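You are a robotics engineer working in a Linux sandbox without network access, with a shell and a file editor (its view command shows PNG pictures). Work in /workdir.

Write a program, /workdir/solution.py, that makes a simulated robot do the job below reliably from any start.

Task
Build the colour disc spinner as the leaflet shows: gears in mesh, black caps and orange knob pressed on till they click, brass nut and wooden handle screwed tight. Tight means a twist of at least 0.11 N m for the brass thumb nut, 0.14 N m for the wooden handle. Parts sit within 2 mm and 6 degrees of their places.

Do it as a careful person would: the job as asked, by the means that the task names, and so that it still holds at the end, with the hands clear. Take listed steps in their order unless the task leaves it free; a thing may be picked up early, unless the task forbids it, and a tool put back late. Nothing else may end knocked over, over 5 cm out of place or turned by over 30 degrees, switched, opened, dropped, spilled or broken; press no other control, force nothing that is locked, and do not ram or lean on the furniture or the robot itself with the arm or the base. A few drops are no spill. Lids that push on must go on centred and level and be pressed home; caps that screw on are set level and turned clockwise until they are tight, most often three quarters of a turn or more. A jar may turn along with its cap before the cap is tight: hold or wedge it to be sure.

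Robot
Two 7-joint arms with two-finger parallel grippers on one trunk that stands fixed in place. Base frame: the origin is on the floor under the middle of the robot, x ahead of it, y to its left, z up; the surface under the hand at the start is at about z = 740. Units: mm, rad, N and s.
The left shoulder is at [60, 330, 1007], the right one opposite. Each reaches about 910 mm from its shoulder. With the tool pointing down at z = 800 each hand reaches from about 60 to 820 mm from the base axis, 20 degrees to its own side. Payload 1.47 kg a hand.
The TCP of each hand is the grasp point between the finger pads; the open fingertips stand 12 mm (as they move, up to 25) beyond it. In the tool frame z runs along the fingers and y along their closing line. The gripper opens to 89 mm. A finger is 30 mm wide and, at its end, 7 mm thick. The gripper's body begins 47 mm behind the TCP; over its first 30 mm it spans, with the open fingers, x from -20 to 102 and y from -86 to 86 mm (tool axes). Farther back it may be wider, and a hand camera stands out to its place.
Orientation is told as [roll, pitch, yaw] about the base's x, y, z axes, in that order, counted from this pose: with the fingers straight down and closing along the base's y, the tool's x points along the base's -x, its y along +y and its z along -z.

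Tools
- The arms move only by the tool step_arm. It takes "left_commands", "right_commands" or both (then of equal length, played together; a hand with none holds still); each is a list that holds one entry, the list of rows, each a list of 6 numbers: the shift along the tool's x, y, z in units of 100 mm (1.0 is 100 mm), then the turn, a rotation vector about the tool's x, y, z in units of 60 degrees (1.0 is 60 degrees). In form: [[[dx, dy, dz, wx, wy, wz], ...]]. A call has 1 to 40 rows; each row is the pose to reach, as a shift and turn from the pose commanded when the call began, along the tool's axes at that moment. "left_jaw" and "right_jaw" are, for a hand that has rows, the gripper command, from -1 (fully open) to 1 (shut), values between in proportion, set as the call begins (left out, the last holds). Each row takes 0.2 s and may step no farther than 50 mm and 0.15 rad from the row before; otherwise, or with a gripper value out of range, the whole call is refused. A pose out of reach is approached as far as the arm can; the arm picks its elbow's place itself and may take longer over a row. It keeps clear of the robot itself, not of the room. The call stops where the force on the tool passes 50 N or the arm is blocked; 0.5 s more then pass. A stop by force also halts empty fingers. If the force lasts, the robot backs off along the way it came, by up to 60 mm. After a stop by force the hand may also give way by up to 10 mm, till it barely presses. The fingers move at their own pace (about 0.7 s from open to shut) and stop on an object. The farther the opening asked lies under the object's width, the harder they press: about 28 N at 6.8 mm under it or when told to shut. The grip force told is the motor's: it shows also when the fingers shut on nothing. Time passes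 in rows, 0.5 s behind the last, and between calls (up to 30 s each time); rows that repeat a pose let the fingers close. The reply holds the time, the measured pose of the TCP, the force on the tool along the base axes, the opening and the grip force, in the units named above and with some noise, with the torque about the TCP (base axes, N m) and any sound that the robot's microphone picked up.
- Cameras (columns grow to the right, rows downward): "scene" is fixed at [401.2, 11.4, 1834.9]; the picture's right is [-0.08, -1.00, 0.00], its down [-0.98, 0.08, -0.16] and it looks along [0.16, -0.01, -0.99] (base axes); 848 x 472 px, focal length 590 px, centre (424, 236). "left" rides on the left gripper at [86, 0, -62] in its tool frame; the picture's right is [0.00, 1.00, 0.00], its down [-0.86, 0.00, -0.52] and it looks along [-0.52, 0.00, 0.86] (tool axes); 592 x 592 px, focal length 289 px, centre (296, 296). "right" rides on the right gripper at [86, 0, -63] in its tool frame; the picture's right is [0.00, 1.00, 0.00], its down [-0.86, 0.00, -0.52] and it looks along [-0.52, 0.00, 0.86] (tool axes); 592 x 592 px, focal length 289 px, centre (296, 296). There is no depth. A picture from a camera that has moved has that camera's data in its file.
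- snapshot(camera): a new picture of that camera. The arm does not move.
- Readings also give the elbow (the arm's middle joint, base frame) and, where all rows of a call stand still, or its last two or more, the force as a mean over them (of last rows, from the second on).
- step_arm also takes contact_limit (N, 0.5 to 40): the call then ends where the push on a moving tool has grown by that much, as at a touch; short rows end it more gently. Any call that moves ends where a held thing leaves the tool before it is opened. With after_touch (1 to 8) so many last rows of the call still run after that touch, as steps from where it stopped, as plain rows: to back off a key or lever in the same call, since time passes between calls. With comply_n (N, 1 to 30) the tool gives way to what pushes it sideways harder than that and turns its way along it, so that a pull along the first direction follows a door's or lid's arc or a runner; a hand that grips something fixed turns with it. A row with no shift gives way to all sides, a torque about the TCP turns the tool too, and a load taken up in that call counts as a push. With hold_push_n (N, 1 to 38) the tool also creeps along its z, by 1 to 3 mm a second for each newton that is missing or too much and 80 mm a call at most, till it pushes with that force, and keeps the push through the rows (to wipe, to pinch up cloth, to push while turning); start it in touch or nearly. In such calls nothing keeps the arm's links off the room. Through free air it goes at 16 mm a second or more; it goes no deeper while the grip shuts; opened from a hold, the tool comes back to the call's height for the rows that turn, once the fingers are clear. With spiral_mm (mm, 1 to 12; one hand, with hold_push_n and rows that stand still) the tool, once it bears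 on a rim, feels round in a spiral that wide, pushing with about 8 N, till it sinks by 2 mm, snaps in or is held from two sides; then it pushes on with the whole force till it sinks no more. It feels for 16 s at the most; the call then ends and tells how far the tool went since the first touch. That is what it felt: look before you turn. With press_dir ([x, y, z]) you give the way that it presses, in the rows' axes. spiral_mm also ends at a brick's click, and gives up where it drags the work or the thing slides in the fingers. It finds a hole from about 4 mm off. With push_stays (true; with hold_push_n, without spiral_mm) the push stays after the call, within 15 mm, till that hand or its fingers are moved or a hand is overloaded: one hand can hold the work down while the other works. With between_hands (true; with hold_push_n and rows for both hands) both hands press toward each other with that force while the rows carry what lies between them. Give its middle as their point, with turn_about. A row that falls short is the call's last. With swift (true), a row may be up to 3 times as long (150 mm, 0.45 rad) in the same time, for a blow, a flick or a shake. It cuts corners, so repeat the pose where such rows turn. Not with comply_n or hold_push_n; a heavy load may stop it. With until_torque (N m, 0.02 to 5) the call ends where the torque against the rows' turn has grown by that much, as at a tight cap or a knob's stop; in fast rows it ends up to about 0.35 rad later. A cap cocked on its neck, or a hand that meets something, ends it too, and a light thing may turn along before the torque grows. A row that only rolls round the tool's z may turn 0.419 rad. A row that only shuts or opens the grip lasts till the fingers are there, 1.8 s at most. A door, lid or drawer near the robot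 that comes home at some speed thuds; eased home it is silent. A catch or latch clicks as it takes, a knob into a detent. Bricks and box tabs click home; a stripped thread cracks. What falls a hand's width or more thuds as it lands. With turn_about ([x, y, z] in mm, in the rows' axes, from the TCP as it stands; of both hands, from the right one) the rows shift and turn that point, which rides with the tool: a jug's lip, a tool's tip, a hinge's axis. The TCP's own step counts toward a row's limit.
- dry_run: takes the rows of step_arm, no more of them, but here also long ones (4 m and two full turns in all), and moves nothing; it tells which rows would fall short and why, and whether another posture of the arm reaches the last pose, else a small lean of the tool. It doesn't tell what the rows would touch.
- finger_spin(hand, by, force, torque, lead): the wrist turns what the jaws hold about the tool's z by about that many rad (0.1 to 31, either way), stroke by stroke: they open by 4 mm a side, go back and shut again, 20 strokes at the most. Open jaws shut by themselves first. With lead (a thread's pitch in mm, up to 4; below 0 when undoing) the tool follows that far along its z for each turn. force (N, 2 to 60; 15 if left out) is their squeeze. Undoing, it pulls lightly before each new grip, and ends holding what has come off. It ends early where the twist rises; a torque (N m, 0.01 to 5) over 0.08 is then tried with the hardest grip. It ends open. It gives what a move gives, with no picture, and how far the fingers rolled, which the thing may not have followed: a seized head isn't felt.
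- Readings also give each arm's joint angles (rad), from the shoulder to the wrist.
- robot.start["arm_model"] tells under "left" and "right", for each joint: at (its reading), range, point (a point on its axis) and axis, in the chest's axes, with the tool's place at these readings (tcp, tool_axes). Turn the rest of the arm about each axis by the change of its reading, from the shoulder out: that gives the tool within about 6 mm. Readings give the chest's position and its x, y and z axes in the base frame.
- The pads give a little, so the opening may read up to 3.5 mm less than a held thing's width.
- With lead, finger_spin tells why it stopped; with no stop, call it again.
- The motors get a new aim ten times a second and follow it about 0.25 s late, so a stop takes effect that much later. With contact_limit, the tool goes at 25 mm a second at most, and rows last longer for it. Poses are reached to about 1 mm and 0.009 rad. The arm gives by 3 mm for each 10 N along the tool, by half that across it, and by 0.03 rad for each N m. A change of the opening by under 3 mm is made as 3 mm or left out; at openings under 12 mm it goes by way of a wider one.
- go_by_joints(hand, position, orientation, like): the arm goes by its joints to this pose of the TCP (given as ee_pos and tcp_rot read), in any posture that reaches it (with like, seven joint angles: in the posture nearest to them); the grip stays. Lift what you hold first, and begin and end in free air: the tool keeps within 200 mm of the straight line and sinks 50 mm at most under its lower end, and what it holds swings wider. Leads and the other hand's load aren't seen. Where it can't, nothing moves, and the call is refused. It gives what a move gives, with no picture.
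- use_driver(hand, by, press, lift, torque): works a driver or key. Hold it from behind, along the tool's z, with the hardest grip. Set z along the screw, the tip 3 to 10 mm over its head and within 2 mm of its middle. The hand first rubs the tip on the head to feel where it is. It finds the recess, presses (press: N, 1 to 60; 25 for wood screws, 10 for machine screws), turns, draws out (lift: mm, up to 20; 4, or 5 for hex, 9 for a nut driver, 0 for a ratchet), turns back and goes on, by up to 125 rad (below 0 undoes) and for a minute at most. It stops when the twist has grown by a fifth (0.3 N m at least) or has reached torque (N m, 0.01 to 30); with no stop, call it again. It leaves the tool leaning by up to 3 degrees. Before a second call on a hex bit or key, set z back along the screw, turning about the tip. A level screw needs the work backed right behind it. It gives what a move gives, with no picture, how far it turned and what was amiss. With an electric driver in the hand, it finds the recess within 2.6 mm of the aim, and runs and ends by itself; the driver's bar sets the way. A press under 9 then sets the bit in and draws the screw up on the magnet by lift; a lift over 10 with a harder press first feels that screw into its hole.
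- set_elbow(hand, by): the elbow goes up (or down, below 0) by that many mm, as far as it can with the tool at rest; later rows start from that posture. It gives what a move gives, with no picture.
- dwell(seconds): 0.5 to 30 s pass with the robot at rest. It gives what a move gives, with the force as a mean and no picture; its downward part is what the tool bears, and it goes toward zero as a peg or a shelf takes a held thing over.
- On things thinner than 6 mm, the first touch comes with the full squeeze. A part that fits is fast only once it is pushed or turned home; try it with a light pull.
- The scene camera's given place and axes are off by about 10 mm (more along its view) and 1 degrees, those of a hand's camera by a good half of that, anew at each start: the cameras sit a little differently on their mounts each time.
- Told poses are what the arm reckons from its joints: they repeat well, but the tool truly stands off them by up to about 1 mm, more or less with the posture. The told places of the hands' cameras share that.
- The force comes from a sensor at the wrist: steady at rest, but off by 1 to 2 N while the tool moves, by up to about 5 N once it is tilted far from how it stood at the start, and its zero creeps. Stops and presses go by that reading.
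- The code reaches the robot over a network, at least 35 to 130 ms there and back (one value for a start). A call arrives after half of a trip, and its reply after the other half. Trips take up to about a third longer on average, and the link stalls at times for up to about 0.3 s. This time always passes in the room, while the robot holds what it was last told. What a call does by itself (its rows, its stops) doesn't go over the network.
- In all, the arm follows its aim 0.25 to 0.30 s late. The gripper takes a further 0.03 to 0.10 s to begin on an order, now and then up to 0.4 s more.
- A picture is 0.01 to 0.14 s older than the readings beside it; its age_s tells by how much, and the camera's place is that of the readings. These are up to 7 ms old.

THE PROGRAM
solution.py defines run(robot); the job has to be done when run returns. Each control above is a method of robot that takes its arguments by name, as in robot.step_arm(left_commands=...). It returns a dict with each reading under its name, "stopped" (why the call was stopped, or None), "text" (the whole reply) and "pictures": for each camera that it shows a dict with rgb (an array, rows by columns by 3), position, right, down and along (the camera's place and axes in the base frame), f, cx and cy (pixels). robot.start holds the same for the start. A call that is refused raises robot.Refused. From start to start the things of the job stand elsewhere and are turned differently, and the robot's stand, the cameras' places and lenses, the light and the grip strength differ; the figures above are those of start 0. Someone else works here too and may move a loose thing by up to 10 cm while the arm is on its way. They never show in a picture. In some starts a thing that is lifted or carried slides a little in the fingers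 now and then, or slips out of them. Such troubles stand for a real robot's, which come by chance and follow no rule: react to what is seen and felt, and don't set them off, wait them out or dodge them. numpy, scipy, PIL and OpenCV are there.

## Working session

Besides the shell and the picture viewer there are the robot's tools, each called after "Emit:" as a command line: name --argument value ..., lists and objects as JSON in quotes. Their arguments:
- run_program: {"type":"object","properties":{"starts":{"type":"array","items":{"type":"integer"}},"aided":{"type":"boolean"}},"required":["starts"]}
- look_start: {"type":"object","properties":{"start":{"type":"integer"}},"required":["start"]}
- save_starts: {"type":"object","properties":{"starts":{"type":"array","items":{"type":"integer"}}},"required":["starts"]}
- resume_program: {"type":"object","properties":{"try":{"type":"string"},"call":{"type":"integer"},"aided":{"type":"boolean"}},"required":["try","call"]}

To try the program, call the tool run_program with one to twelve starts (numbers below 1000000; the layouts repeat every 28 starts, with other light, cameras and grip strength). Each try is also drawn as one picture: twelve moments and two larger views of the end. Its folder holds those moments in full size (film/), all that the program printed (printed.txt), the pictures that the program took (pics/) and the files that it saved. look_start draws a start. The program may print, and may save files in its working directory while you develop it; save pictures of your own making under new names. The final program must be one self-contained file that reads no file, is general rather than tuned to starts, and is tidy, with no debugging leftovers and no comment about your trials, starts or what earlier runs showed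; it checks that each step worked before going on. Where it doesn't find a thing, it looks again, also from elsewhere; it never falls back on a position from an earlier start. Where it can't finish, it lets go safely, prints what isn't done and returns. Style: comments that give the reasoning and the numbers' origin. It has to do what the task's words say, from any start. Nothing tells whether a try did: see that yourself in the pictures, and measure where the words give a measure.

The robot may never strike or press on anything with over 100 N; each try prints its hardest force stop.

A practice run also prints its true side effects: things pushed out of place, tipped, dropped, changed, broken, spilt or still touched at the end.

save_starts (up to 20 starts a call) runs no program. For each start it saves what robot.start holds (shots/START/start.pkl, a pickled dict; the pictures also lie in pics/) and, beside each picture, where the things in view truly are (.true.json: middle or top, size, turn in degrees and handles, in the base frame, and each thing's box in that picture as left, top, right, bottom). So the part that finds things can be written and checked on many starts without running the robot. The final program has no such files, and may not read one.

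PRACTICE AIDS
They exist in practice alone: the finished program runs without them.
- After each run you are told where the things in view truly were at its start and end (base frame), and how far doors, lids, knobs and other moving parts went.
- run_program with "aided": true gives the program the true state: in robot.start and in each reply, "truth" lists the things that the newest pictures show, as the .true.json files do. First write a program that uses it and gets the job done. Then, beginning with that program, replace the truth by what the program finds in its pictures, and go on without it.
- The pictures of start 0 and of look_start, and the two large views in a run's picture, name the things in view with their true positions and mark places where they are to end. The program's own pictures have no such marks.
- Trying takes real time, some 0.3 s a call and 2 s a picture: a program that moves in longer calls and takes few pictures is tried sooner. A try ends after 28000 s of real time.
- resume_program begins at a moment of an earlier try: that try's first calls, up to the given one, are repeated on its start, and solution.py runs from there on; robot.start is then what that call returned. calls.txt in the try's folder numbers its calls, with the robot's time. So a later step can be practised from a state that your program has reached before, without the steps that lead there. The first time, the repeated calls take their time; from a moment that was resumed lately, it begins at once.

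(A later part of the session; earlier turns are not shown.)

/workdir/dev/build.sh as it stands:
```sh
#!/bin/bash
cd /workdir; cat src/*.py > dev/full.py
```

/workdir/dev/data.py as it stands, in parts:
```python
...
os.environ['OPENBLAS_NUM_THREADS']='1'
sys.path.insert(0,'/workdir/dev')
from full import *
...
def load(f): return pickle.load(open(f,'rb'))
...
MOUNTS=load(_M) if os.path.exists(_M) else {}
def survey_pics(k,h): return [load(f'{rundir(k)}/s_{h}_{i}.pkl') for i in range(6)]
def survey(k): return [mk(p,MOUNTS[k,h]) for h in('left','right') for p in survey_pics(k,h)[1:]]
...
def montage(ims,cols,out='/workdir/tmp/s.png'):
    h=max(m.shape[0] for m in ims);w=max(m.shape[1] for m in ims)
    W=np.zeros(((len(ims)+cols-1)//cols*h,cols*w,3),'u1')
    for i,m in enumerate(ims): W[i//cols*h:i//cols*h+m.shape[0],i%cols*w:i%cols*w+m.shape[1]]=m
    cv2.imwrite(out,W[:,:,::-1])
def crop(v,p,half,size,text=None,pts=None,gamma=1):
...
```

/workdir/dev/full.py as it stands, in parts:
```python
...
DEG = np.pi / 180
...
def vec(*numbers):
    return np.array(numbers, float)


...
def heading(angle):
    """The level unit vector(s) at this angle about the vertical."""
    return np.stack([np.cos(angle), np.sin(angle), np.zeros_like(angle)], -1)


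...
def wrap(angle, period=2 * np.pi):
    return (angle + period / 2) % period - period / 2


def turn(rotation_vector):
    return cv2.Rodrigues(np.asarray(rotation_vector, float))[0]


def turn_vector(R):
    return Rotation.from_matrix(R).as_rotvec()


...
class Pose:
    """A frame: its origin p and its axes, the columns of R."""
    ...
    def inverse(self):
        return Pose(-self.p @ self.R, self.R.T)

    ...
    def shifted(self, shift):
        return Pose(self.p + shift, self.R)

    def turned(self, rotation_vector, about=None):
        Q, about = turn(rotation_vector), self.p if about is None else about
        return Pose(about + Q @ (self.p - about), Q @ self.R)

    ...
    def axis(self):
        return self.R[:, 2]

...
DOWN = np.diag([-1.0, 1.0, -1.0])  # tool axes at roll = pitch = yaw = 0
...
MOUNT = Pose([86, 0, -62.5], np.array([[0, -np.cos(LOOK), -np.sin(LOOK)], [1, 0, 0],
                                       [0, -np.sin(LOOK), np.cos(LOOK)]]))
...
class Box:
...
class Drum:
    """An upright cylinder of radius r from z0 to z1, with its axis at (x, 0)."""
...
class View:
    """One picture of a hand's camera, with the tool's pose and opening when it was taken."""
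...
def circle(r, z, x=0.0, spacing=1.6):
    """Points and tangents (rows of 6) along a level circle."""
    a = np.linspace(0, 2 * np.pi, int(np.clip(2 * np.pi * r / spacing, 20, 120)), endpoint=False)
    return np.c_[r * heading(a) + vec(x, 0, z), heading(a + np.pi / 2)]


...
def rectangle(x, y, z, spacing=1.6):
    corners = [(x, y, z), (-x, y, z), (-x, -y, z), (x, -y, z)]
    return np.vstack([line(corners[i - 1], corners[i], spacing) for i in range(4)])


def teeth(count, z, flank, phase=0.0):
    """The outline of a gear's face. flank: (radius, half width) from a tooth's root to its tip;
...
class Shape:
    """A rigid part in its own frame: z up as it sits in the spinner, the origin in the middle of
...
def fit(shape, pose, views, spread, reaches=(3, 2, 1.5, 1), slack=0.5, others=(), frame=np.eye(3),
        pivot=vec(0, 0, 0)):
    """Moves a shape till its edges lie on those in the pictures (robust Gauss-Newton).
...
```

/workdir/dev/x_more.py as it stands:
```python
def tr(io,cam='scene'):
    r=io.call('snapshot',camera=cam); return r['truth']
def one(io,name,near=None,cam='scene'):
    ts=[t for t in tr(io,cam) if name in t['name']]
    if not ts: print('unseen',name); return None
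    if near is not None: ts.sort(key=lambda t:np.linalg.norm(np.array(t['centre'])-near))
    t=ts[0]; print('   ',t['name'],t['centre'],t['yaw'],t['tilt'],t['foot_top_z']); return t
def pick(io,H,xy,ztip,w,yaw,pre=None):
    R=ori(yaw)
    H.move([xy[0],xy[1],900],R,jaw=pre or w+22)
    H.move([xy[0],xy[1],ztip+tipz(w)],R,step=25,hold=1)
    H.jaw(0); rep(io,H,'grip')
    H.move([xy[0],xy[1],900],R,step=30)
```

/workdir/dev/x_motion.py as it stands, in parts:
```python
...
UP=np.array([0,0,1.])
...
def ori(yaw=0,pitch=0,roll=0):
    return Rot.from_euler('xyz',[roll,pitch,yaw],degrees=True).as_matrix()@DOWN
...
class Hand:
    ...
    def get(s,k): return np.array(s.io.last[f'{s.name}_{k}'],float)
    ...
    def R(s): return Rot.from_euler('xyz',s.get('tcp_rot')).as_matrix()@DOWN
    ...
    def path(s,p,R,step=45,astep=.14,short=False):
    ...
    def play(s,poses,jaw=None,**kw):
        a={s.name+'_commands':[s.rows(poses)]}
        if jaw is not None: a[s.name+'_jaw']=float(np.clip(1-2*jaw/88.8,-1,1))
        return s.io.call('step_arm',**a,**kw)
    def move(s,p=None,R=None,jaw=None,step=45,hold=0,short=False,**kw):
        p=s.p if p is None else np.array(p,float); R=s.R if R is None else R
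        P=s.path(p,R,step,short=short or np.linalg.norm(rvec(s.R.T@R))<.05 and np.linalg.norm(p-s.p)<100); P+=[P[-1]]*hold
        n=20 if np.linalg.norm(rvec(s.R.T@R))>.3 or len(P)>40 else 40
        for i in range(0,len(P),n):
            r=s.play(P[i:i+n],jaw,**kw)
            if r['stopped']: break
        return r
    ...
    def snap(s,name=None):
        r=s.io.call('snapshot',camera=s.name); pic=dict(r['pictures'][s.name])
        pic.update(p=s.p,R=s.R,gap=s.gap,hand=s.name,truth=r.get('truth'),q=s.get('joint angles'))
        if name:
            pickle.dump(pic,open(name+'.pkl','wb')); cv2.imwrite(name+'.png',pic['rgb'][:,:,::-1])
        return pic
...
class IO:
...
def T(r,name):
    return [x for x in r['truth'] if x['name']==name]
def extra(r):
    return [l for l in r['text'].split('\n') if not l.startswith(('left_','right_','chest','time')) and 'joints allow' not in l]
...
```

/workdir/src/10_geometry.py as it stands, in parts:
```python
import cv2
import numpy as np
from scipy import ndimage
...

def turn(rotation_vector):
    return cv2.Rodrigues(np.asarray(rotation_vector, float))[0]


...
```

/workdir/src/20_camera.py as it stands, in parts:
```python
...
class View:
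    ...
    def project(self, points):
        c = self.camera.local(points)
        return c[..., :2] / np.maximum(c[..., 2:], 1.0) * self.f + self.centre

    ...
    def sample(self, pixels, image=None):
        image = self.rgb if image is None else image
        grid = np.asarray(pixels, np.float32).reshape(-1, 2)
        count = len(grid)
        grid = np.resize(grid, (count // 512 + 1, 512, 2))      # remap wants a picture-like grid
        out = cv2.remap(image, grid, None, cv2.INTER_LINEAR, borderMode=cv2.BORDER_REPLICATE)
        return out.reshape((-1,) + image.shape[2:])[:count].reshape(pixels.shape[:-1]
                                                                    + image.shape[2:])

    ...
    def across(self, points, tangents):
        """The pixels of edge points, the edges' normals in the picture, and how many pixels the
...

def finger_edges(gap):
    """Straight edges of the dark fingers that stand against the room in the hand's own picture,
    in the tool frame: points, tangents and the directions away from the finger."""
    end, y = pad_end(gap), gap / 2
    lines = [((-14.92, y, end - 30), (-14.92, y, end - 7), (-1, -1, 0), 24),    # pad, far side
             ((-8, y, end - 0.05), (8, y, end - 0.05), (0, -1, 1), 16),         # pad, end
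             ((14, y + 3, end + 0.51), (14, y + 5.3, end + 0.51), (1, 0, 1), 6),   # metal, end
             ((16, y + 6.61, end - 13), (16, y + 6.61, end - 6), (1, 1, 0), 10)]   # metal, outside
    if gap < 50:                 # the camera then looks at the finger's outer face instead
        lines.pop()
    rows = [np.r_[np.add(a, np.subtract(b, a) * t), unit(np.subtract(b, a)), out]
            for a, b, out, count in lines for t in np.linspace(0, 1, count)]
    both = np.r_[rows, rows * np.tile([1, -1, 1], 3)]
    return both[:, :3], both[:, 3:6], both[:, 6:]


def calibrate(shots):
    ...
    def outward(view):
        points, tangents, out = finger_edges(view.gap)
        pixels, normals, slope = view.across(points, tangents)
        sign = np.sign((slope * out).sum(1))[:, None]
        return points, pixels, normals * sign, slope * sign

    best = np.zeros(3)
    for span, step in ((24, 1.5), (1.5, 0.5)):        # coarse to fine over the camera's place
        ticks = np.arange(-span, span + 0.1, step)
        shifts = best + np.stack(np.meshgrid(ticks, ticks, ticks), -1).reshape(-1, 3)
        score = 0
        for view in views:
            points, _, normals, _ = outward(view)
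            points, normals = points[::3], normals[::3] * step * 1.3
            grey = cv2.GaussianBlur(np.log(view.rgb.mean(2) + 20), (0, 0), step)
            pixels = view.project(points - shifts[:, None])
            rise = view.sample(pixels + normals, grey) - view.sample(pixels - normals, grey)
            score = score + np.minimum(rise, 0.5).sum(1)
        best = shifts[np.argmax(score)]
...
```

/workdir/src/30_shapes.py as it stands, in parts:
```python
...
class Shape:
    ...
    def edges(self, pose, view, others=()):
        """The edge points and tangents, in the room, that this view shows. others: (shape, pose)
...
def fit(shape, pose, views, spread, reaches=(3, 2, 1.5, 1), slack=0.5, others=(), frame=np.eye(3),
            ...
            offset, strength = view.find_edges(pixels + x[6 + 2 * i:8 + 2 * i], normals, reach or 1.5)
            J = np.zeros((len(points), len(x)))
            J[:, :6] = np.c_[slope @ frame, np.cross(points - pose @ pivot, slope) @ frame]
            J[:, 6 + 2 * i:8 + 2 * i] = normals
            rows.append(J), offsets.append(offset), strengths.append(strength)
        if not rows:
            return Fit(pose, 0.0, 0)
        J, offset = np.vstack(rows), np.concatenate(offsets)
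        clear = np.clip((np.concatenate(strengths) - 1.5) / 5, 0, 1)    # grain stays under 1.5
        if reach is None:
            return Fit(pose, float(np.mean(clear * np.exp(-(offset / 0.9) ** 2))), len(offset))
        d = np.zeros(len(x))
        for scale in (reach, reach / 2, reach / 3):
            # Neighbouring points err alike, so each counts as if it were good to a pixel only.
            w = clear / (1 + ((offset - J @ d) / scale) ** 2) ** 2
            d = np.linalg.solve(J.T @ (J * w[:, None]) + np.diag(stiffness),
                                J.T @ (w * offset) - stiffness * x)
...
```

View /workdir/tmp/s.png

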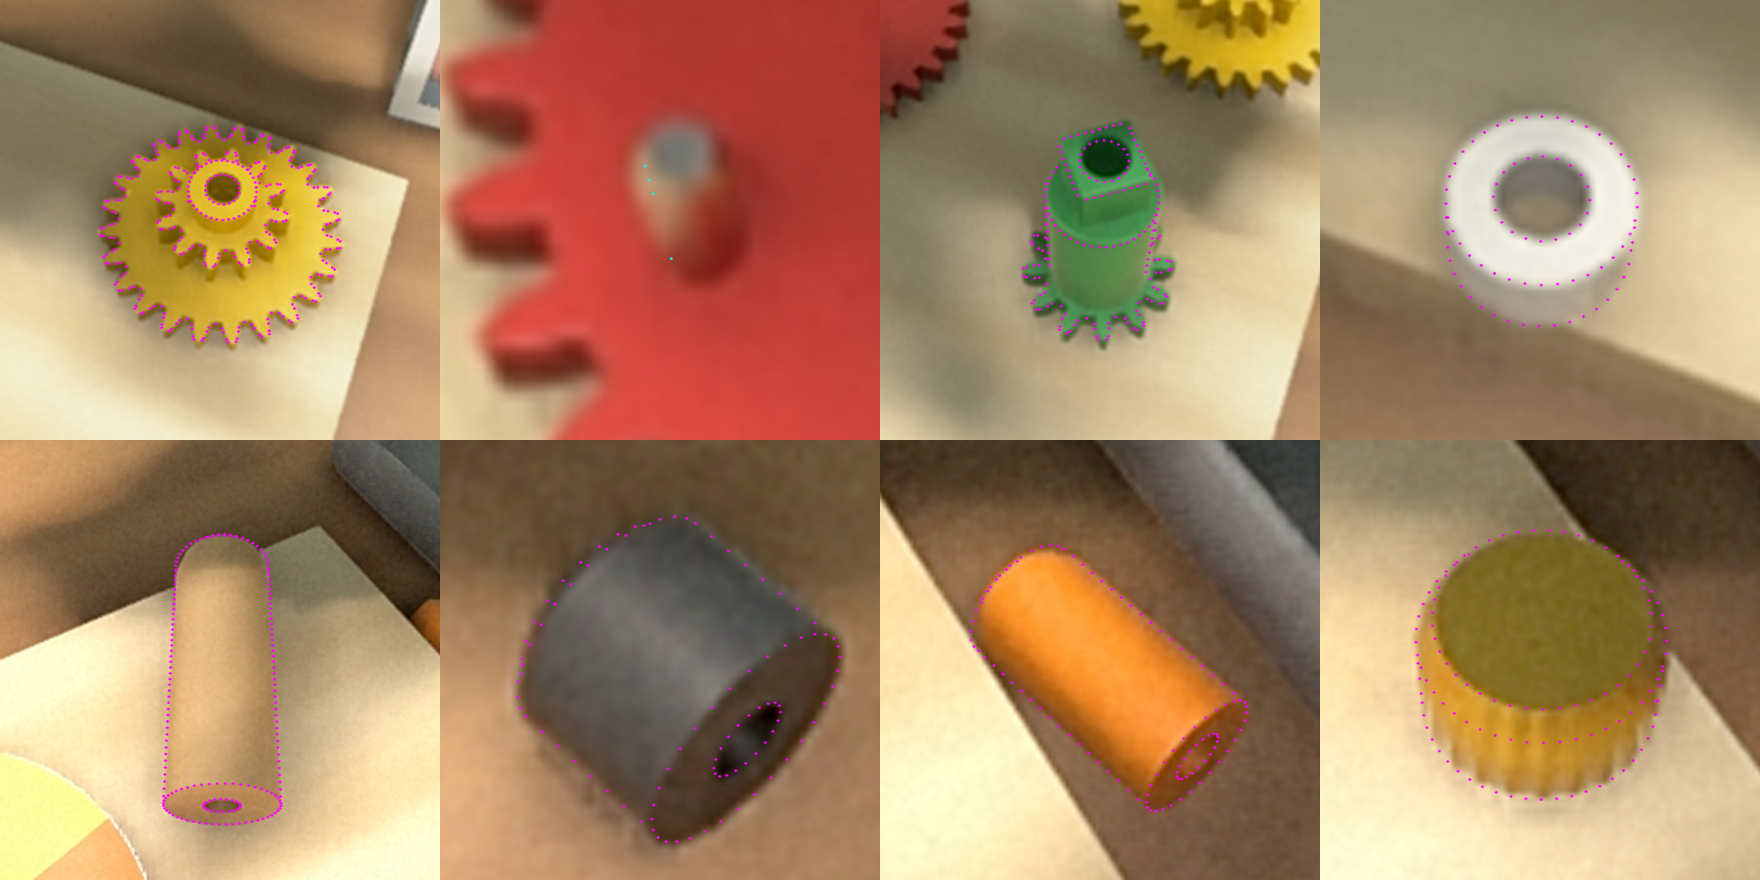

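View /workdir/tmp/s2.png

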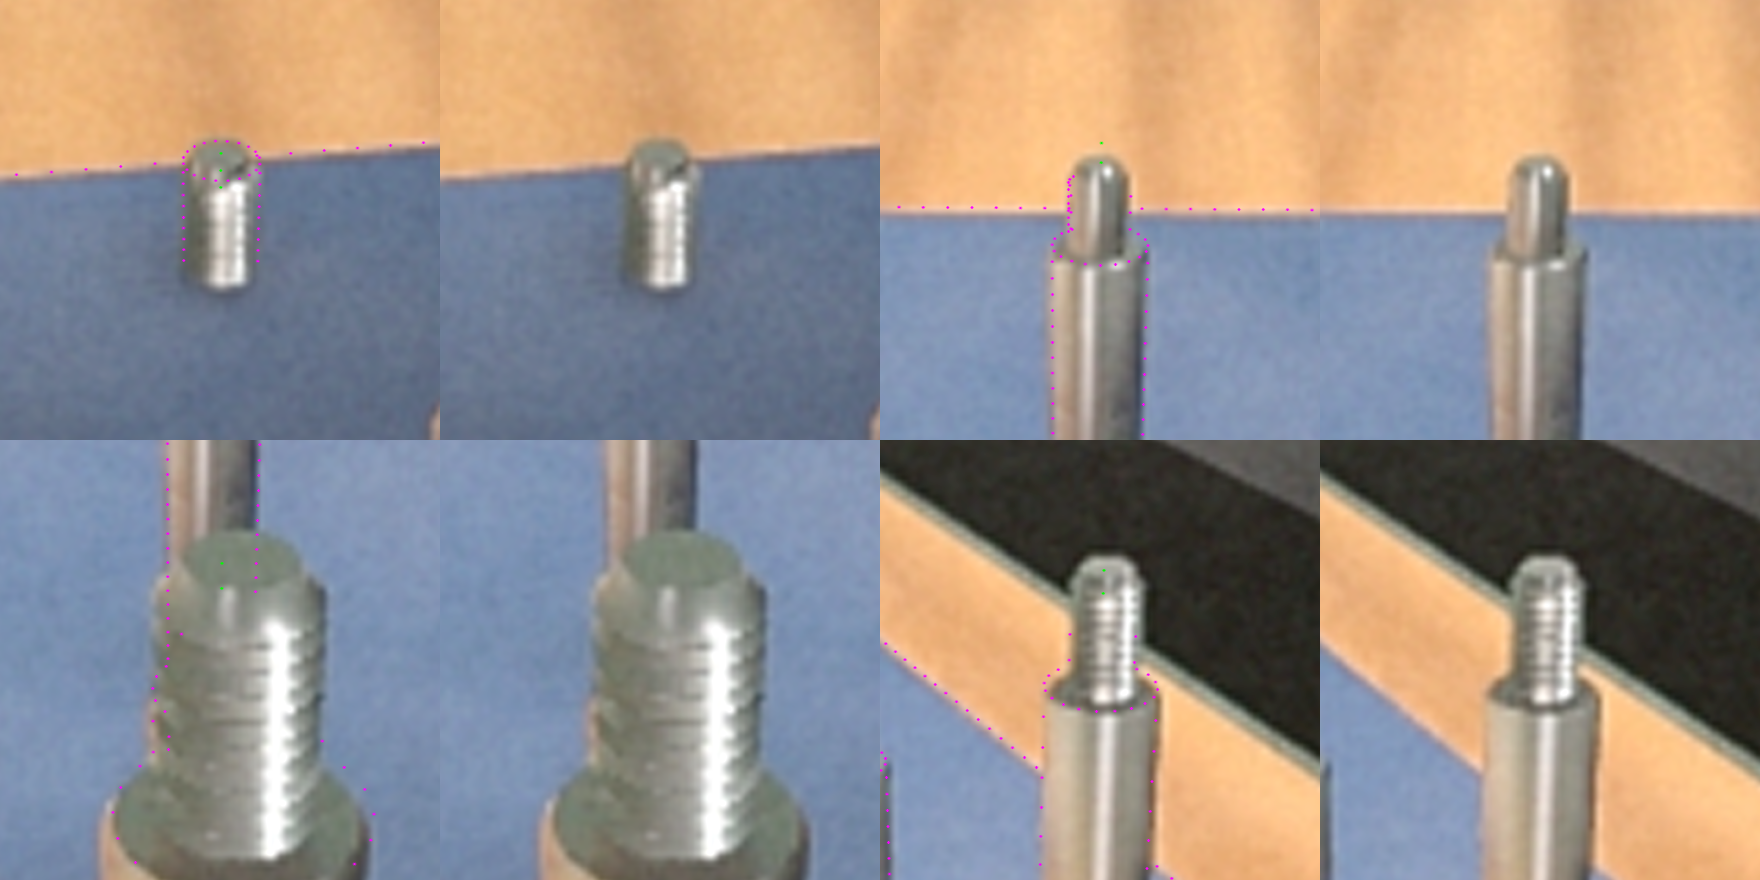

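```bash
cd /workdir
cat > src/35_kit.py <<'EOF'


class Kind:
    """A kind of part. Sizes were measured in close pictures; radii are as they appear there,
    about 0.15 mm under the true ones."""

    def __init__(self, name, shape, height, grip_width, grip_length, period=0.0, bore=0.0):
        self.name, self.shape, self.height = name, shape, height
        self.grip_width, self.grip_length = grip_width, grip_length   # its round top, for the pads
        self.period = period          # the turn after which it looks the same; 0 if it is round
        self.bore = bore              # radius of a hole that is open at the underside alone
        self.middle = UP * height / 2


def tube(name, height):
    creases = [circle(r, z) for r in (9.87, 5.0) for z in (0, height)]
    return Kind(name, Shape([Drum(9.87, 0, height)], creases), height, 20, height)


def plug(name, r, height, bevel, bore):
    """A round part with a blind hole below and a bevelled top."""
    creases = [circle(r, 0), circle(bore, 0), circle(r - bevel, height), circle(r, height - bevel)]
    shape = Shape([Drum(r, 0, height - bevel)], creases, [Drum(r - bevel, 1, height)])
    return Kind(name, shape, height, round(2 * r), height, bore=bore)


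# The gears have module 3: a tooth's flank runs from 3.75 mm inside the pitch circle (1.5 mm of
# radius a tooth) to 2.5 mm outside it. The 12-tooth wheels have a gap on their x axis.
SMALL_FLANK = [(14.15, 1.9), (18, 1.9), (20.5, 0.7)]
CRANK = 34.0                     # the crank pin stands this far out on the red gear's x axis
WHITE, GREY = tube("short white spacer", 10), tube("tall grey spacer", 20)
CAP = plug("black cap", 8.8, 14, 1.5, 3.05)
KNOB = plug("orange knob", 7.85, 30, 1.8, 3.1)
NUT = plug("brass nut", 12.8, 15, 2.0, 3.0)
HANDLE = plug("wooden handle", 12.86, 75, 5.8, 4.05)
YELLOW = Kind("yellow double gear", Shape(
    [Drum(9.85, 20, 30)],
    [circle(9.85, 30), circle(4.95, 30), teeth(24, 8, [(32.2, 2.75), (36, 1.87), (38.5, 0.8)]),
     teeth(12, 20, SMALL_FLANK, np.pi / 12)],
    [Drum(36, 0, 8), Drum(18, 8, 20)]), 30, 20, 10, np.pi / 6)
RED = Kind("red crank gear", Shape(
    [Drum(11.85, 8, 20), Drum(2.9, 8, 21, CRANK)],
    [circle(11.85, 20), circle(4.95, 20), teeth(30, 8, [(41.2, 2.65), (45, 1.8), (47.5, 0.7)])],
    [Drum(45, 0, 8)]), 20, 24, 12, 2 * np.pi)
GREEN = Kind("green pinion", Shape(
    [Drum(12.8, 8, 47.5)],
    [circle(12.8, 47.5), circle(5.1, 62), rectangle(7.87, 7.87, 62), circle(5.1, 0),
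     teeth(12, 8, SMALL_FLANK, np.pi / 12), teeth(12, 0, SMALL_FLANK, np.pi / 12)],
    [Drum(17, 0, 8), Box(vec(-7.7, -7.7, 40), vec(7.7, 7.7, 61.8))]), 62, 16, 14, np.pi / 2)
DISC = Kind("rainbow disc", Shape(
    [Drum(16, 3, 13.6)], [circle(16, 13.6), circle(53.9, 3), rectangle(8.27, 8.27, 13.6)],
    [Drum(55, 0, 3)]), 14, 32, 11, np.pi / 2)

# The base's x runs from the stud to the long axle. Heights are over its underside.
PLATE = 22.0
STUD, AXLE1, AXLE2, AXLE3 = -122.0, -35.0, 28.0, 82.0
SHOULDER = {AXLE1: 63.0, AXLE2: 63.0, AXLE3: 95.0}      # where 10 mm of steel narrows to 6 mm
TOP = {STUD: 35.0, AXLE1: 72.5, AXLE2: 72.5, AXLE3: 106.0}
BASE = Kind("base", Shape(
    [Drum(3.87, PLATE, TOP[STUD] - 1, STUD)]
    + [Drum(4.85, PLATE, z, x) for x, z in SHOULDER.items()]
    + [Drum(2.82, z, TOP[x] - 1.5, x) for x, z in SHOULDER.items()],
    [rectangle(144.3, 59.4, PLATE, 5)] + [circle(4.85, z, x) for x, z in SHOULDER.items()],
    [Box(vec(-143, -58, 0), vec(143, 58, PLATE - 0.5))]), 106, 73, 30, 2 * np.pi)
EOF
dev/build.sh
cat > dev/x_vis.py <<'EOF'
MNT={'left':MOUNT.shifted(vec(3.34,5.35,-13.97)),'right':MOUNT.shifted(vec(5.28,2.46,5.42))}
MNT['left'].R=MOUNT.R@turn(vec(.13,.23,-.12)*DEG);MNT['right'].R=MOUNT.R@turn(vec(-.06,-.17,-.46)*DEG)
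def view(H,name=None):
    p=H.snap(name); v=View(p,Pose(p['p'],p['R']),p['gap'],MNT[H.name]); v.truth=p['truth']; return v
LEVEL=[3,3,.01,1e-4,1e-4,.05]
def tpose(t,K,off=0):
    return Pose(vec(*t['centre'][:2],t['foot_top_z'][0]),turn(UP*(t['yaw']+off)*DEG))
def fitbase(B,V,others=()):
    f=fit(BASE.shape,B,V,LEVEL,(6,4,2,1.5,1),others=others,slack=.2); return f.pose
def fithand(K,G,v):
    f=fit(K.shape,v.tool@G,[v],[2,.3,1,.01,.03,.1],(4,2,1.5,1),frame=v.tool.R,slack=.1,pivot=UP*K.height)
    return v.tool.inverse()@f.pose,f.score
def TP(H): return Pose(H.p,H.R)
def short(r):
    s=r.get('stopped') or ''
    return ('touch' if 'changed by as much' in s else s[:150]),[e[:200] for e in extra(r) if e!=s]
def rp(io,H,tag,r=None):
    r=r or io.last
    print(f"{tag}: t={io.last['time']} p={H.p} rot={np.degrees(H.get('tcp_rot'))} gap={H.gap} F={H.F} T={H.get('ft_torque')} {short(r)}",flush=True)
def _call(s,name,**k):
    r=getattr(s.r,name)(**k)
    if 'left_ee_pos' in r: s.last=r
    return r
IO.call=_call
rep=rp
EOF
cat > dev/xb.sh <<'EOF'
#!/bin/bash
cd /workdir; cat dev/x_motion.py dev/x_more.py src/10* src/20* src/30* src/35* dev/x_vis.py - > solution.py
EOF
chmod +x dev/xb.sh; dev/xb.sh <<'EOF'
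def run(robot):
    io=IO(robot); L=Hand(io,'left'); R=Hand(io,'right')
    R.move([300,-450,1000],ori(-90))
    B=tpose(one(io,'spinner base'),BASE)
    t=one(io,'yellow'); L.move([t['centre'][0],t['centre'][1],900],ori(0)); t=one(io,'yellow',cam='left')
    pick(io,L,t['centre'],t['foot_top_z'][1]-8,20,0)
    v=view(L); t=[t for t in v.truth if 'yellow' in t['name']][0]
    G=v.tool.inverse()@tpose(t,YELLOW); G,s=fithand(YELLOW,G,v); print(G.p,G.tilt/DEG,s)
    L.move([371,28,900],ori(0))
    def above(off):
        nonlocal B,G
        a=B@vec(AXLE2,0,TOP[AXLE2]+4)
        L.move(a-ori(0)@G.p+off,ori(0),hold=1)
        v=view(L); G,s=fithand(YELLOW,G,v); B=fitbase(B,[v],[(YELLOW.shape,v.tool@G)])
        print(' base',B.p,round(B.yaw/DEG,2),'G',G.p,round(G.tilt/DEG,2),round(s,2))
    def where(tag,r):
        P=TP(L)@G; print(f"  {tag} t={io.last['time']} rel",P.p-B@vec(AXLE2,0,63),'rot',np.degrees(L.get('tcp_rot')),'F',L.F,short(r)); return (P.p-B@vec(AXLE2,0,63))
    rng=np.random.default_rng(0)
    for method in 'AAACCCEEWWW':
        off=heading(rng.uniform(0,6.3))*(.8 if method!='E' else .8)
        print(method,off); above(off)
        a=B@vec(AXLE2,0,63)
        r=L.move(a+2*UP-ori(0)@G.p+off,ori(0),step=5)
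        r=L.move(a-6*UP-ori(0)@G.p+off,ori(0),step=2,contact_limit=2.5); d=where('touch',r)
        p0,R0=L.p,L.R
        if d[2]>-3:
            if method=='A':
                P=[(p0+heading(np.sqrt(i/39)*2*np.pi*4)*1.6*np.sqrt(i/39),R0) for i in range(40)]
                r=L.play(P,hold_push_n=4); where('spiral',r)
            if method=='E':
                r=L.play([(p0,R0)]*2,hold_push_n=8,spiral_mm=2); where('builtin',r)
            if method in'CW':
                T0=Pose(p0,R0);c=(T0@G).p;P=[]
                for i in range(30):
                    ph=i*2*np.pi/12;amp=min(1,(i+1)/4,(29-i)/6)
                    # the low side of the rim trails the motion
                    rad=(1.2 if method=='C' else 0)*amp
                    Q=T0.turned(np.cross(UP,heading(ph+(np.pi if method=='C' else 0)))*3*DEG*amp,c).shifted(heading(ph)*rad);P.append((Q.p,Q.R))
                r=L.play(P,hold_push_n=4); where('wobble',r)
        r=L.move(L.p+UP*(a[2]+14-(TP(L)@G).p[2]),L.R,step=8,contact_limit=5); where('up',r)
    above(vec(0,0,0))
EOF
```

```text
(no output)
```

Emit:
resume_program --try "005_start0" --call 13 --aided true

```text
start 0: the program ran to its end; ended at 181 s after 79 calls; force stops 0; side effects: sp double is still touched; picture: runs/010_start0/film.png
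truly, at the start (base frame, mm): spinner base middle [651.0, -46.0, 793.0], turned 40.0 degrees; short white spacer middle [597.0, 342.0, 761.0], turned -60.0 degrees; short white spacer middle [568.0, 200.0, 745.0], turned 140.0 degrees; tall grey spacer middle [520.0, 277.0, 750.0], turned 112.0 degrees; yellow double gear middle [758.0, 203.0, 771.0], turned -66.0 degrees; green pinion middle [649.0, 213.0, 787.0], turned 38.0 degrees; red crank gear middle [705.0, 328.0, 767.0], turned -5.0 degrees; rainbow disc middle [720.0, -298.0, 763.0], turned -90.0 degrees; black axle cap middle [529.0, -362.0, 749.0], turned -76.0 degrees; black axle cap middle [556.0, -410.0, 749.0], turned -89.0 degrees; orange crank knob middle [734.0, -466.0, 748.0], turned 103.0 degrees; brass thumb nut middle [646.0, -437.0, 763.0], turned 16.0 degrees; wooden handle middle [751.0, -392.0, 769.0], turned 60.0 degrees; gear parts board middle [695.0, 270.0, 748.0], turned -93.0 degrees; disc parts board middle [680.0, -338.0, 748.0], turned -90.0 degrees
truly, at the end (base frame, mm): spinner base middle [370.0, 0.0, 793.0], turned 90.0 degrees; short white spacer middle [597.0, 342.0, 761.0], turned -60.0 degrees; short white spacer middle [568.0, 200.0, 745.0], turned 140.0 degrees; tall grey spacer middle [520.0, 277.0, 750.0], turned 112.0 degrees; yellow double gear middle [369.0, 27.0, 827.0], turned -72.0 degrees; green pinion middle [649.0, 213.0, 787.0], turned 38.0 degrees; red crank gear middle [705.0, 328.0, 767.0], turned -5.0 degrees; rainbow disc middle [720.0, -298.0, 763.0], turned -90.0 degrees; black axle cap middle [529.0, -362.0, 749.0], turned -76.0 degrees; black axle cap middle [556.0, -410.0, 749.0], turned -89.0 degrees; orange crank knob middle [734.0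, -466.0, 748.0], turned 103.0 degrees; brass thumb nut middle [646.0, -437.0, 763.0], turned 16.0 degrees; wooden handle middle [751.0, -392.0, 769.0], turned 60.0 degrees; gear parts board middle [695.0, 270.0, 748.0], turned -93.0 degrees; blue cloth middle [661.0, -558.0, 766.0], its own corners [[783.0, -555.0, 745.0], [676.0, -595.0, 745.0], [540.0, -585.0, 764.0], [673.0, -565.0, 792.0]], 20% lying open
 -0.41  0.  ]
 base [371.37  -0.14 740.  ] 90.06 G [-1.22  1.43 47.89] 179.22 0.26
  touch t=107.7 rel [ 1.4  -0.58  1.03] rot [ 0.4 -0.4  0.4] F [0.1 0.3 0.2] ('touch', [])
  wobble t=114.3 rel [ 1.38 -0.68  1.01] rot [ 0.06 -0.11  0.  ] F [-0.4 -0.2  3.2] ('', [])
  up t=115.5 rel [ 0.88 -0.28 12.62] rot [ 0.17 -0.11  0.  ] F [-0.6  0.3 -0.5] ('', [])
E [-0.62 -0.5   0.  ]
 base [371.56  -0.15 740.  ] 89.88 G [-1.91  1.69 48.48] 178.05 0.26
  touch t=118.9 rel [ 0.34 -2.2   8.91] rot [-0.29  0.17  0.  ] F [-0.4  0.5  0.7] ('touch', [])
  builtin t=122.7 rel [ 1.52 -0.99 -0.08] rot [-0.52 -0.29  0.11] F [-0.5  0.3  1.1] ('stopped in row 2 (left hand): it sank and bears again, or is held from two sides; the commanded pose is now the measured one', ['the left tool went since the first touch: [0.4, 2.0, -8.7]'])
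  up t=123.8 rel [ 1.82 -0.79 13.83] rot [-0.52 -0.4   0.11] F [-0.2  0.3 -0.6] ('', [])
E [-0.09 -0.79  0.  ]
 base [371.39  -0.31 740.  ] 89.87 G [-1.74  1.85 48.27] 178.42 0.31
  touch t=127.4 rel [ 0.88 -0.64  0.22] rot [0.   0.11 0.06] F [0.5 0.8 0.3] ('touch', [])
  builtin t=144.7 rel [ 1.15 -1.28 -1.16] rot [-0.11 -0.52 -1.03] F [3.8 3.8 5.1] ('', ['the left tool went since the first touch: [-0.1, -0.1, -1.2]'])
  up t=146.0 rel [-2.02 -2.14 10.83] rot [ 0.    0.   -0.06] F [ 0.1  0.3 -0.6] ('', [])
W [-0.77 -0.22  0.  ]
 base [370.68  -0.61 740.  ] 90.24 G [-1.26  1.67 47.91] 178.09 0.41
  touch t=149.6 rel [-0.31  0.17 -0.41] rot [ 0.   -0.11 -0.06] F [0.7 0.2 0.2] ('touch', [])
  wobble t=156.2 rel [-0.51  0.28 -0.41] rot [-0.11 -0.11 -0.06] F [1.3 0.4 2.8] ('', [])
  up t=157.4 rel [-0.5  -0.33 12.58] rot [-0.11  0.11 -0.17] F [-0.4  0.4 -1. ] ('', [])
W [ 0.74 -0.31  0.  ]
 base [371.02  -0.26 740.  ] 90.13 G [-1.32  1.66 47.96] 178.76 0.16
  touch t=160.8 rel [ 0.47 -0.89  4.43] rot [-0.11  0.11 -0.23] F [0.  0.9 0.1] ('touch', [])
  wobble t=167.4 rel [ 0.27 -0.4   4.44] rot [ 0.11 -0.11 -0.29] F [0.  0.4 2.6] ('', [])
  up t=168.4 rel [ 0.07 -0.49 12.64] rot [ 0.    0.   -0.29] F [-0.4  0.3 -0.4] ('', [])
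W [ 0.33 -0.73  0.  ]
 base [370.59  -0.4  740.  ] 90.02 G [-0.89  1.52 47.61] 179.0 0.18
  touch t=171.8 rel [ 1.22 -0.68  4.7 ] rot [ 0.11  0.   -0.17] F [-0.1  0.6  0.2] ('touch', [])
  wobble t=178.4 rel [ 0.91 -0.38  4.6 ] rot [ 0.   -0.11  0.  ] F [-0.1  0.2  2.1] ('', [])
  up t=179.4 rel [ 0.7  -0.98 12.4 ] rot [ 0.   -0.11  0.11] F [ 0.1  0.7 -0.6] ('', [])
 base [370.76  -0.61 740.  ] 90.17 G [-0.78  1.5  47.74] 179.2 0.18
```

```bash
cd /workdir; cat $(ls -d runs/0*|tail -1)/printed.txt | cut -c1-260
```

```text
    spinner base [371.0, 0.0, 793.0] 90.0 0 [740.0, 846.0]
    yellow double gear [758.0, 203.0, 771.0] -66.0 0 [756.0, 786.0]
    yellow double gear [758.0, 203.0, 771.0] -66.0 0 [756.0, 786.0]
grip: t=34.4 p=[758.1 203.4 802.6] rot=[-0.17  0.    0.11] gap=19.6 F=[-0.2  0.7  0.5] T=[-0.1  -0.04  0.  ] ('', [])
[ 0.08  0.03 46.99] 179.83315681094572 0.7661893315274924
A [-0.52 -0.61  0.  ]
 base [371.41   0.17 740.  ] 89.98 G [-0.43  0.22 47.19] 179.16 0.25
  touch t=42.5 rel [-0.83 -0.76  1.81] rot [0.11 0.29 0.29] F [ 0.  -0.1 -0.4] ('touch', [])
  spiral t=51.1 rel [ 0.31 -1.8   1.71] rot [-0.17  0.    0.11] F [-1.3 -0.7  3.9] ('', [])
  up t=52.3 rel [ 1.01 -1.15 12.31] rot [-0.11  0.    0.11] F [ 0.   0.1 -0.6] ('', [])
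A [-0.1   0.79  0.  ]
 base [371.48   0.05 740.  ] 89.96 G [-0.41  0.42 47.37] 178.55 0.26
  touch t=55.8 rel [-0.58  0.49  1.23] rot [ 0.4  0.  -0.4] F [-0.1  0.1  0.5] ('touch', [])
  spiral t=64.4 rel [  0.62   0.07 -19.37] rot [-0.11  0.11  0.11] F [-0.5  0.6 -0.7] ('', [])
  up t=66.3 rel [ 1.01  0.27 14.73] rot [-0.11  0.    0.11] F [ 0.   0.3 -0.7] ('', [])
A [0.77 0.2  0.  ]
 base [371.64   0.06 740.  ] 89.8 G [-0.32  0.69 47.47] 178.15 0.26
  touch t=69.8 rel [ 1.08 -0.26  1.43] rot [-0.11  0.    0.11] F [ 0.   0.  -0.1] ('touch', [])
  spiral t=78.4 rel [  0.64   0.33 -31.37] rot [0.   0.17 0.  ] F [-2.6  1.5  0.3] ('', [])
  up t=80.8 rel [ 1.98  0.04 14.43] rot [-0.11  0.    0.11] F [ 0.   0.1 -0.4] ('', [])
C [0.8  0.08 0.  ]
 base [371.46  -0.17 740.  ] 89.99 G [-0.59  0.96 47.75] 178.81 0.28
  touch t=84.3 rel [1.33 0.34 1.05] rot [-0.11  0.    0.11] F [-0.5 -0.1  0.3] ('touch', [])
  wobble t=90.9 rel [  0.94   0.68 -23.74] rot [ 0.17  0.11 -0.17] F [ 0.4  1.7 -0.1] ('', [])
  up t=93.0 rel [ 0.73  0.03 14.55] rot [ 0.11  0.11 -0.11] F [-0.2  0.2 -0.7] ('', [])
C [ 0.32 -0.73  0.  ]
 base [371.25  -0.19 740.  ] 89.97 G [-0.97  1.21 47.89] 179.33 0.27
  touch t=96.5 rel [ 1.19 -1.24  1.01] rot [-0.17 -0.23  0.23] F [-0.7  0.5  1. ] ('touch', [])
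  wobble t=103.1 rel [ 0.91 -1.2   1.11] rot [-0.11  0.   -0.11] F [0.4 1.4 2.8] ('', [])
  up t=104.2 rel [ 0.41 -0.7  12.41] rot [-0.11  0.11 -0.11] F [ 0.   0.6 -0.4] ('', [])
C [ 0.69 -0.41  0.  ]
 base [371.37  -0.14 740.  ] 90.06 G [-1.22  1.43 47.89] 179.22 0.26
  touch t=107.7 rel [ 1.4  -0.58  1.03] rot [ 0.4 -0.4  0.4] F [0.1 0.3 0.2] ('touch', [])
  wobble t=114.3 rel [ 1.38 -0.68  1.01] rot [ 0.06 -0.11  0.  ] F [-0.4 -0.2  3.2] ('', [])
  up t=115.5 rel [ 0.88 -0.28 12.62] rot [ 0.17 -0.11  0.  ] F [-0.6  0.3 -0.5] ('', [])
E [-0.62 -0.5   0.  ]
 base [371.56  -0.15 740.  ] 89.88 G [-1.91  1.69 48.48] 178.05 0.26
  touch t=118.9 rel [ 0.34 -2.2   8.91] rot [-0.29  0.17  0.  ] F [-0.4  0.5  0.7] ('touch', [])
  builtin t=122.7 rel [ 1.52 -0.99 -0.08] rot [-0.52 -0.29  0.11] F [-0.5  0.3  1.1] ('stopped in row 2 (left hand): it sank and bears again, or is held from two sides; the commanded pose is now the measured one', ['the left tool went since the first touch: [0
  up t=123.8 rel [ 1.82 -0.79 13.83] rot [-0.52 -0.4   0.11] F [-0.2  0.3 -0.6] ('', [])
E [-0.09 -0.79  0.  ]
 base [371.39  -0.31 740.  ] 89.87 G [-1.74  1.85 48.27] 178.42 0.31
  touch t=127.4 rel [ 0.88 -0.64  0.22] rot [0.   0.11 0.06] F [0.5 0.8 0.3] ('touch', [])
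  builtin t=144.7 rel [ 1.15 -1.28 -1.16] rot [-0.11 -0.52 -1.03] F [3.8 3.8 5.1] ('', ['the left tool went since the first touch: [-0.1, -0.1, -1.2]'])
  up t=146.0 rel [-2.02 -2.14 10.83] rot [ 0.    0.   -0.06] F [ 0.1  0.3 -0.6] ('', [])
W [-0.77 -0.22  0.  ]
 base [370.68  -0.61 740.  ] 90.24 G [-1.26  1.67 47.91] 178.09 0.41
  touch t=149.6 rel [-0.31  0.17 -0.41] rot [ 0.   -0.11 -0.06] F [0.7 0.2 0.2] ('touch', [])
  wobble t=156.2 rel [-0.51  0.28 -0.41] rot [-0.11 -0.11 -0.06] F [1.3 0.4 2.8] ('', [])
  up t=157.4 rel [-0.5  -0.33 12.58] rot [-0.11  0.11 -0.17] F [-0.4  0.4 -1. ] ('', [])
W [ 0.74 -0.31  0.  ]
 base [371.02  -0.26 740.  ] 90.13 G [-1.32  1.66 47.96] 178.76 0.16
  touch t=160.8 rel [ 0.47 -0.89  4.43] rot [-0.11  0.11 -0.23] F [0.  0.9 0.1] ('touch', [])
  wobble t=167.4 rel [ 0.27 -0.4   4.44] rot [ 0.11 -0.11 -0.29] F [0.  0.4 2.6] ('', [])
  up t=168.4 rel [ 0.07 -0.49 12.64] rot [ 0.    0.   -0.29] F [-0.4  0.3 -0.4] ('', [])
W [ 0.33 -0.73  0.  ]
 base [370.59  -0.4  740.  ] 90.02 G [-0.89  1.52 47.61] 179.0 0.18
  touch t=171.8 rel [ 1.22 -0.68  4.7 ] rot [ 0.11  0.   -0.17] F [-0.1  0.6  0.2] ('touch', [])
  wobble t=178.4 rel [ 0.91 -0.38  4.6 ] rot [ 0.   -0.11  0.  ] F [-0.1  0.2  2.1] ('', [])
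  up t=179.4 rel [ 0.7  -0.98 12.4 ] rot [ 0.   -0.11  0.11] F [ 0.1  0.7 -0.6] ('', [])
 base [370.76  -0.61 740.  ] 90.17 G [-0.78  1.5  47.74] 179.2 0.18
```

```bash
cd /workdir; python3 - <<'EOF'
s=open('src/20_camera.py').read()
s=s.replace('''

def finger_edges(gap):''','''
    @cached_property
    def edge_maps(self):
        return edge_maps(self.rgb)


def clearness(slope):
    """0 for the steepness of a picture's grain (under 1.5 grey levels a pixel), 1 for an edge."""
    return np.clip((slope - 1.5) / 5, 0, 1)


def edge_maps(image):
    """For each pixel and each of 8 directions: whether an edge with that normal runs within
    about 1.5 pixels. Clutter, which has edges of all directions, counts for little."""
    gx, gy = (cv2.Sobel(image, cv2.CV_32F, *d, scale=1 / 8).reshape(*image.shape[:2], -1)
              for d in ((1, 0), (0, 1)))
    a, b = (gx * gx - gy * gy).mean(2), 2 * (gx * gy).mean(2)
    power, square = np.hypot(a, b) + 1e-6, np.ones((3, 3), np.uint8)
    ridge = clearness(np.sqrt(power)) * (power > 0.6 * cv2.dilate(power, square))
    maps = [ridge * np.maximum((a * float(np.cos(t)) + b * float(np.sin(t))) / power, 0) ** 2
            for t in np.arange(8) * np.pi / 4]
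    maps = np.stack([cv2.GaussianBlur(cv2.dilate(m, square), (0, 0), 0.8) for m in maps], -1)
    return (maps - 0.7 * maps.mean(-1, keepdims=True)).astype(np.float16)


def finger_edges(gap):''')
open('src/20_camera.py','w').write(s)
s=open('src/10_geometry.py').read()
s=s.replace("import cv2\n","from functools import cached_property\n\nimport cv2\n",1)
s=s.replace('''def turn(rotation_vector):''','''def grid(spans, step):
    """All points of a grid that reaches spans = (x, y, z) to either side of zero."""
    ticks = [np.arange(-round(s / step), round(s / step) + 1) * step for s in spans]
    return np.stack(np.meshgrid(*ticks), -1).reshape(-1, 3)


def turn(rotation_vector):''')
open('src/10_geometry.py','w').write(s)
s=open('src/20_camera.py').read()
s=s.replace('''        ticks = np.arange(-span, span + 0.1, step)
        shifts = best + np.stack(np.meshgrid(ticks, ticks, ticks), -1).reshape(-1, 3)
''','''        shifts = best + grid([span] * 3, step)
''').replace('''        grid = np.asarray(pixels, np.float32).reshape(-1, 2)
        count = len(grid)
        grid = np.resize(grid, (count // 512 + 1, 512, 2))      # remap wants a picture-like grid
        out = cv2.remap(image, grid, None,''','''        spots = np.asarray(pixels, np.float32).reshape(-1, 2)
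        count = len(spots)
        spots = np.resize(spots, (count // 512 + 1, 512, 2))    # remap wants them as a picture
        out = cv2.remap(image, spots, None,''')
open('src/20_camera.py','w').write(s)
s=open('src/30_shapes.py').read()
s=s.replace("clear = np.clip((np.concatenate(strengths) - 1.5) / 5, 0, 1)    # grain stays under 1.5","clear = clearness(np.concatenate(strengths))")
s+='''

def search(shape, starts, shifts, views, keep=3, others=()):
    """Tries each start pose at each shift against the pictures' edge maps. Gives the keep best
    poses (one for each start at most), for fit to go on from."""
    found = []
    for pose in starts:
        total, count = np.zeros(len(shifts)), 0
        for view in views:
            points, tangents = shape.edges(pose, view, others)
            stride = len(points) // 90 + 1
            points, tangents = points[::stride], tangents[::stride]
            if len(points) < 5:
                continue
            normals = view.across(points, tangents)[1]
            channel = np.rint(np.arctan2(normals[:, 1], normals[:, 0]) * 8 / np.pi).astype(int) % 8
            pixels = np.rint(view.project(points + shifts[:, None])).astype(int)
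            pixels = np.clip(pixels, 0, len(view.rgb) - 1)
            total += view.edge_maps[pixels[..., 1], pixels[..., 0], channel].sum(1, dtype=float)
            count += len(points)
        found.append((total.max() / (count + 10), pose.shifted(shifts[total.argmax()])))
    return [pose for _, pose in sorted(found, key=lambda f: -f[0])[:keep]]
'''
open('src/30_shapes.py','w').write(s)
EOF
dev/build.sh; ls runs/010_start0/pics | head -30; cat runs/010_start0/pics/$(ls runs/010_start0/pics | grep left.json | tail -1); cat shots/0/pics/000_left.json
```

```text
021_scene.json
021_scene.png
022_scene.json
022_scene.png
024_left.json
024_left.png
030_left.json
030_left.png
034_left.json
034_left.png
041_left.json
041_left.png
048_left.json
048_left.png
056_left.json
056_left.png
064_left.json
064_left.png
072_left.json
072_left.png
079_left.json
079_left.png
086_left.json
086_left.png
093_left.json
093_left.png
100_left.json
100_left.png
107_left.json
107_left.png
{"position": [284.7, 25.8, 926.4], "right": [-0.0021, 1.0, -0.001], "down": [0.8544, 0.0024, 0.5196], "along": [0.5196, 0.0002, -0.8544], "f": 289.2, "cx": 296.0, "cy": 296.0, "age_s": 0.041}{"position": [363.3, 114.8, 1095.2], "right": [-0.0014, 1.0, -0.0012], "down": [0.8549, 0.0018, 0.5189], "along": [0.5189, -0.0002, -0.8549], "f": 289.2, "cx": 296.0, "cy": 296.0, "age_s": 0.05}
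```

```bash
cd /workdir; cat >> dev/data.py <<'EOF'
def campose(j): return Pose(j['position'],Rotation.from_matrix(np.array([j['right'],j['down'],j['along']]).T).as_matrix())
def _nom(h):
    ps=survey_pics(0,h); M=[Pose(p['p'],p['R']).inverse()@campose(p) for p in ps]
    return Pose(np.mean([m.p for m in M],0),Rotation.from_matrix([m.R for m in M]).mean().as_matrix())
NOM={h:_nom(h) for h in('left','right')}
def frompng(f,mount,gap):
    j=json.load(open(f[:-4]+'.json'));h='left' if 'left' in f else 'right';j['rgb']=cv2.imread(f)[:,:,::-1].copy()
    v=View(j,campose(j)@NOM[h].inverse(),gap,mount);v.raw=j['rgb'];v.hand=h;return v
def lastrun(k=None): return sorted(glob.glob('/workdir/runs/*_start'+('*' if k is None else str(k))))[-1]
EOF
cat > tmp/t1.py <<'EOF'
import sys; sys.path.insert(0,'/workdir/dev')
from data import *
print(NOM['left'].p,NOM['right'].p,np.degrees(turn_vector(MOUNT.R.T@NOM['left'].R)))
ims=[]
B=Pose([371,0,740],turn(UP*90*DEG))
for f in sorted(glob.glob('runs/010_start0/pics/*left.png'))[1:]:
    v=frompng(f,MOUNTS[0,'left'],19.6);t=time.time()
    G=Pose([0,0,47],DOWN)
    S=[v.tool@G.turned(UP*a*DEG) for a in range(0,30,2)]
    c=search(YELLOW.shape,S,grid((2,0,6),1)@v.tool.R.T,[v])
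    F=max((fit(YELLOW.shape,p,[v],[2,.3,2,.01,.03,.1],(2,1.5,1),frame=v.tool.R,slack=.1,pivot=UP*25) for p in c),key=lambda f:f.score)
    G=v.tool.inverse()@F.pose
    b=fit(BASE.shape,B,[v],[3,3,.01,1e-4,1e-4,.05],(5,3,2,1.5,1),others=[(YELLOW.shape,F.pose)],slack=.1)
    print(f[-12:],G.p,G.axis/DEG,round(wrap(G.yaw,30*DEG)/DEG,1),round(F.score,2),b.pose.p,round(b.pose.yaw/DEG,2),round(b.score,2),round(time.time()-t,2))
    ims.append(crop(v,F.pose.p,190,590,pts=[(YELLOW.shape.edges(F.pose,v)[0],(255,0,255)),(BASE.shape.edges(b.pose,v,[(YELLOW.shape,F.pose)])[0],(0,255,255))]))
montage([ims[i] for i in(0,1,-1)],3)
EOF
timeout 300 python3 tmp/t1.py
```

```text
[ 85.95   0.39 -61.5 ] [ 86.34   0.03 -63.46] [-0.05  0.05 -0.02]
030_left.png [ 0.04  0.04 47.01] [ -0.15  -0.16 -57.3 ] 6.1 0.77 [371.   0. 740.] 90.0 0.0 0.11
034_left.png [ 0.88  0.03 48.83] [ -0.84  -0.11 -57.29] 10.7 0.73 [372.9   -0.81 740.  ] 89.96 0.61 0.1
041_left.png [ 0.61  0.02 49.2 ] [ -0.82  -0.07 -57.29] 10.8 0.74 [372.85  -0.93 740.  ] 90.03 0.62 0.1
048_left.png [ 0.74  0.   48.93] [ -0.64  -0.13 -57.29] 10.8 0.73 [373.08  -1.17 740.  ] 89.95 0.59 0.1
056_left.png [ 0.84  0.03 48.85] [ -0.73  -0.09 -57.29] 10.9 0.73 [373.    -0.98 740.  ] 90.05 0.6 0.1
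064_left.png [ 0.8   0.13 48.94] [ -0.84  -0.27 -57.29] 11.1 0.72 [372.84  -1.24 740.  ] 89.95 0.62 0.1
072_left.png [ 1.04  0.2  48.78] [ -1.13  -0.31 -57.28] 11.1 0.71 [372.83  -1.08 740.  ] 90.06 0.61 0.09
079_left.png [ 0.71  0.23 49.17] [ -0.98  -0.44 -57.29] 11.2 0.71 [372.78  -1.06 740.  ] 90.06 0.61 0.09
086_left.png [ 1.28  0.55 47.81] [ -0.69  -0.84 -57.29] 12.3 0.53 [372.6   -0.89 740.  ] 90.05 0.61 0.1
093_left.png [ 0.45  0.65 47.61] [ -0.24  -1.19 -57.28] 12.0 0.71 [371.91  -1.16 740.  ] 90.24 0.6 0.1
100_left.png [ 0.56  0.04 52.45] [ -0.18  -0.13 -57.3 ] 11.9 0.75 [372.21  -1.22 740.  ] 90.1 0.6 0.1
107_left.png [ 0.92  0.14 52.25] [ -0.59  -0.21 -57.29] 11.9 0.75 [372.1   -1.14 740.  ] 90.19 0.61 0.1
114_left.png [ 0.98  0.27 52.34] [ -0.87  -0.4  -57.29] 12.0 0.75 [372.27  -1.7  740.  ] 90.19 0.61 0.1
```

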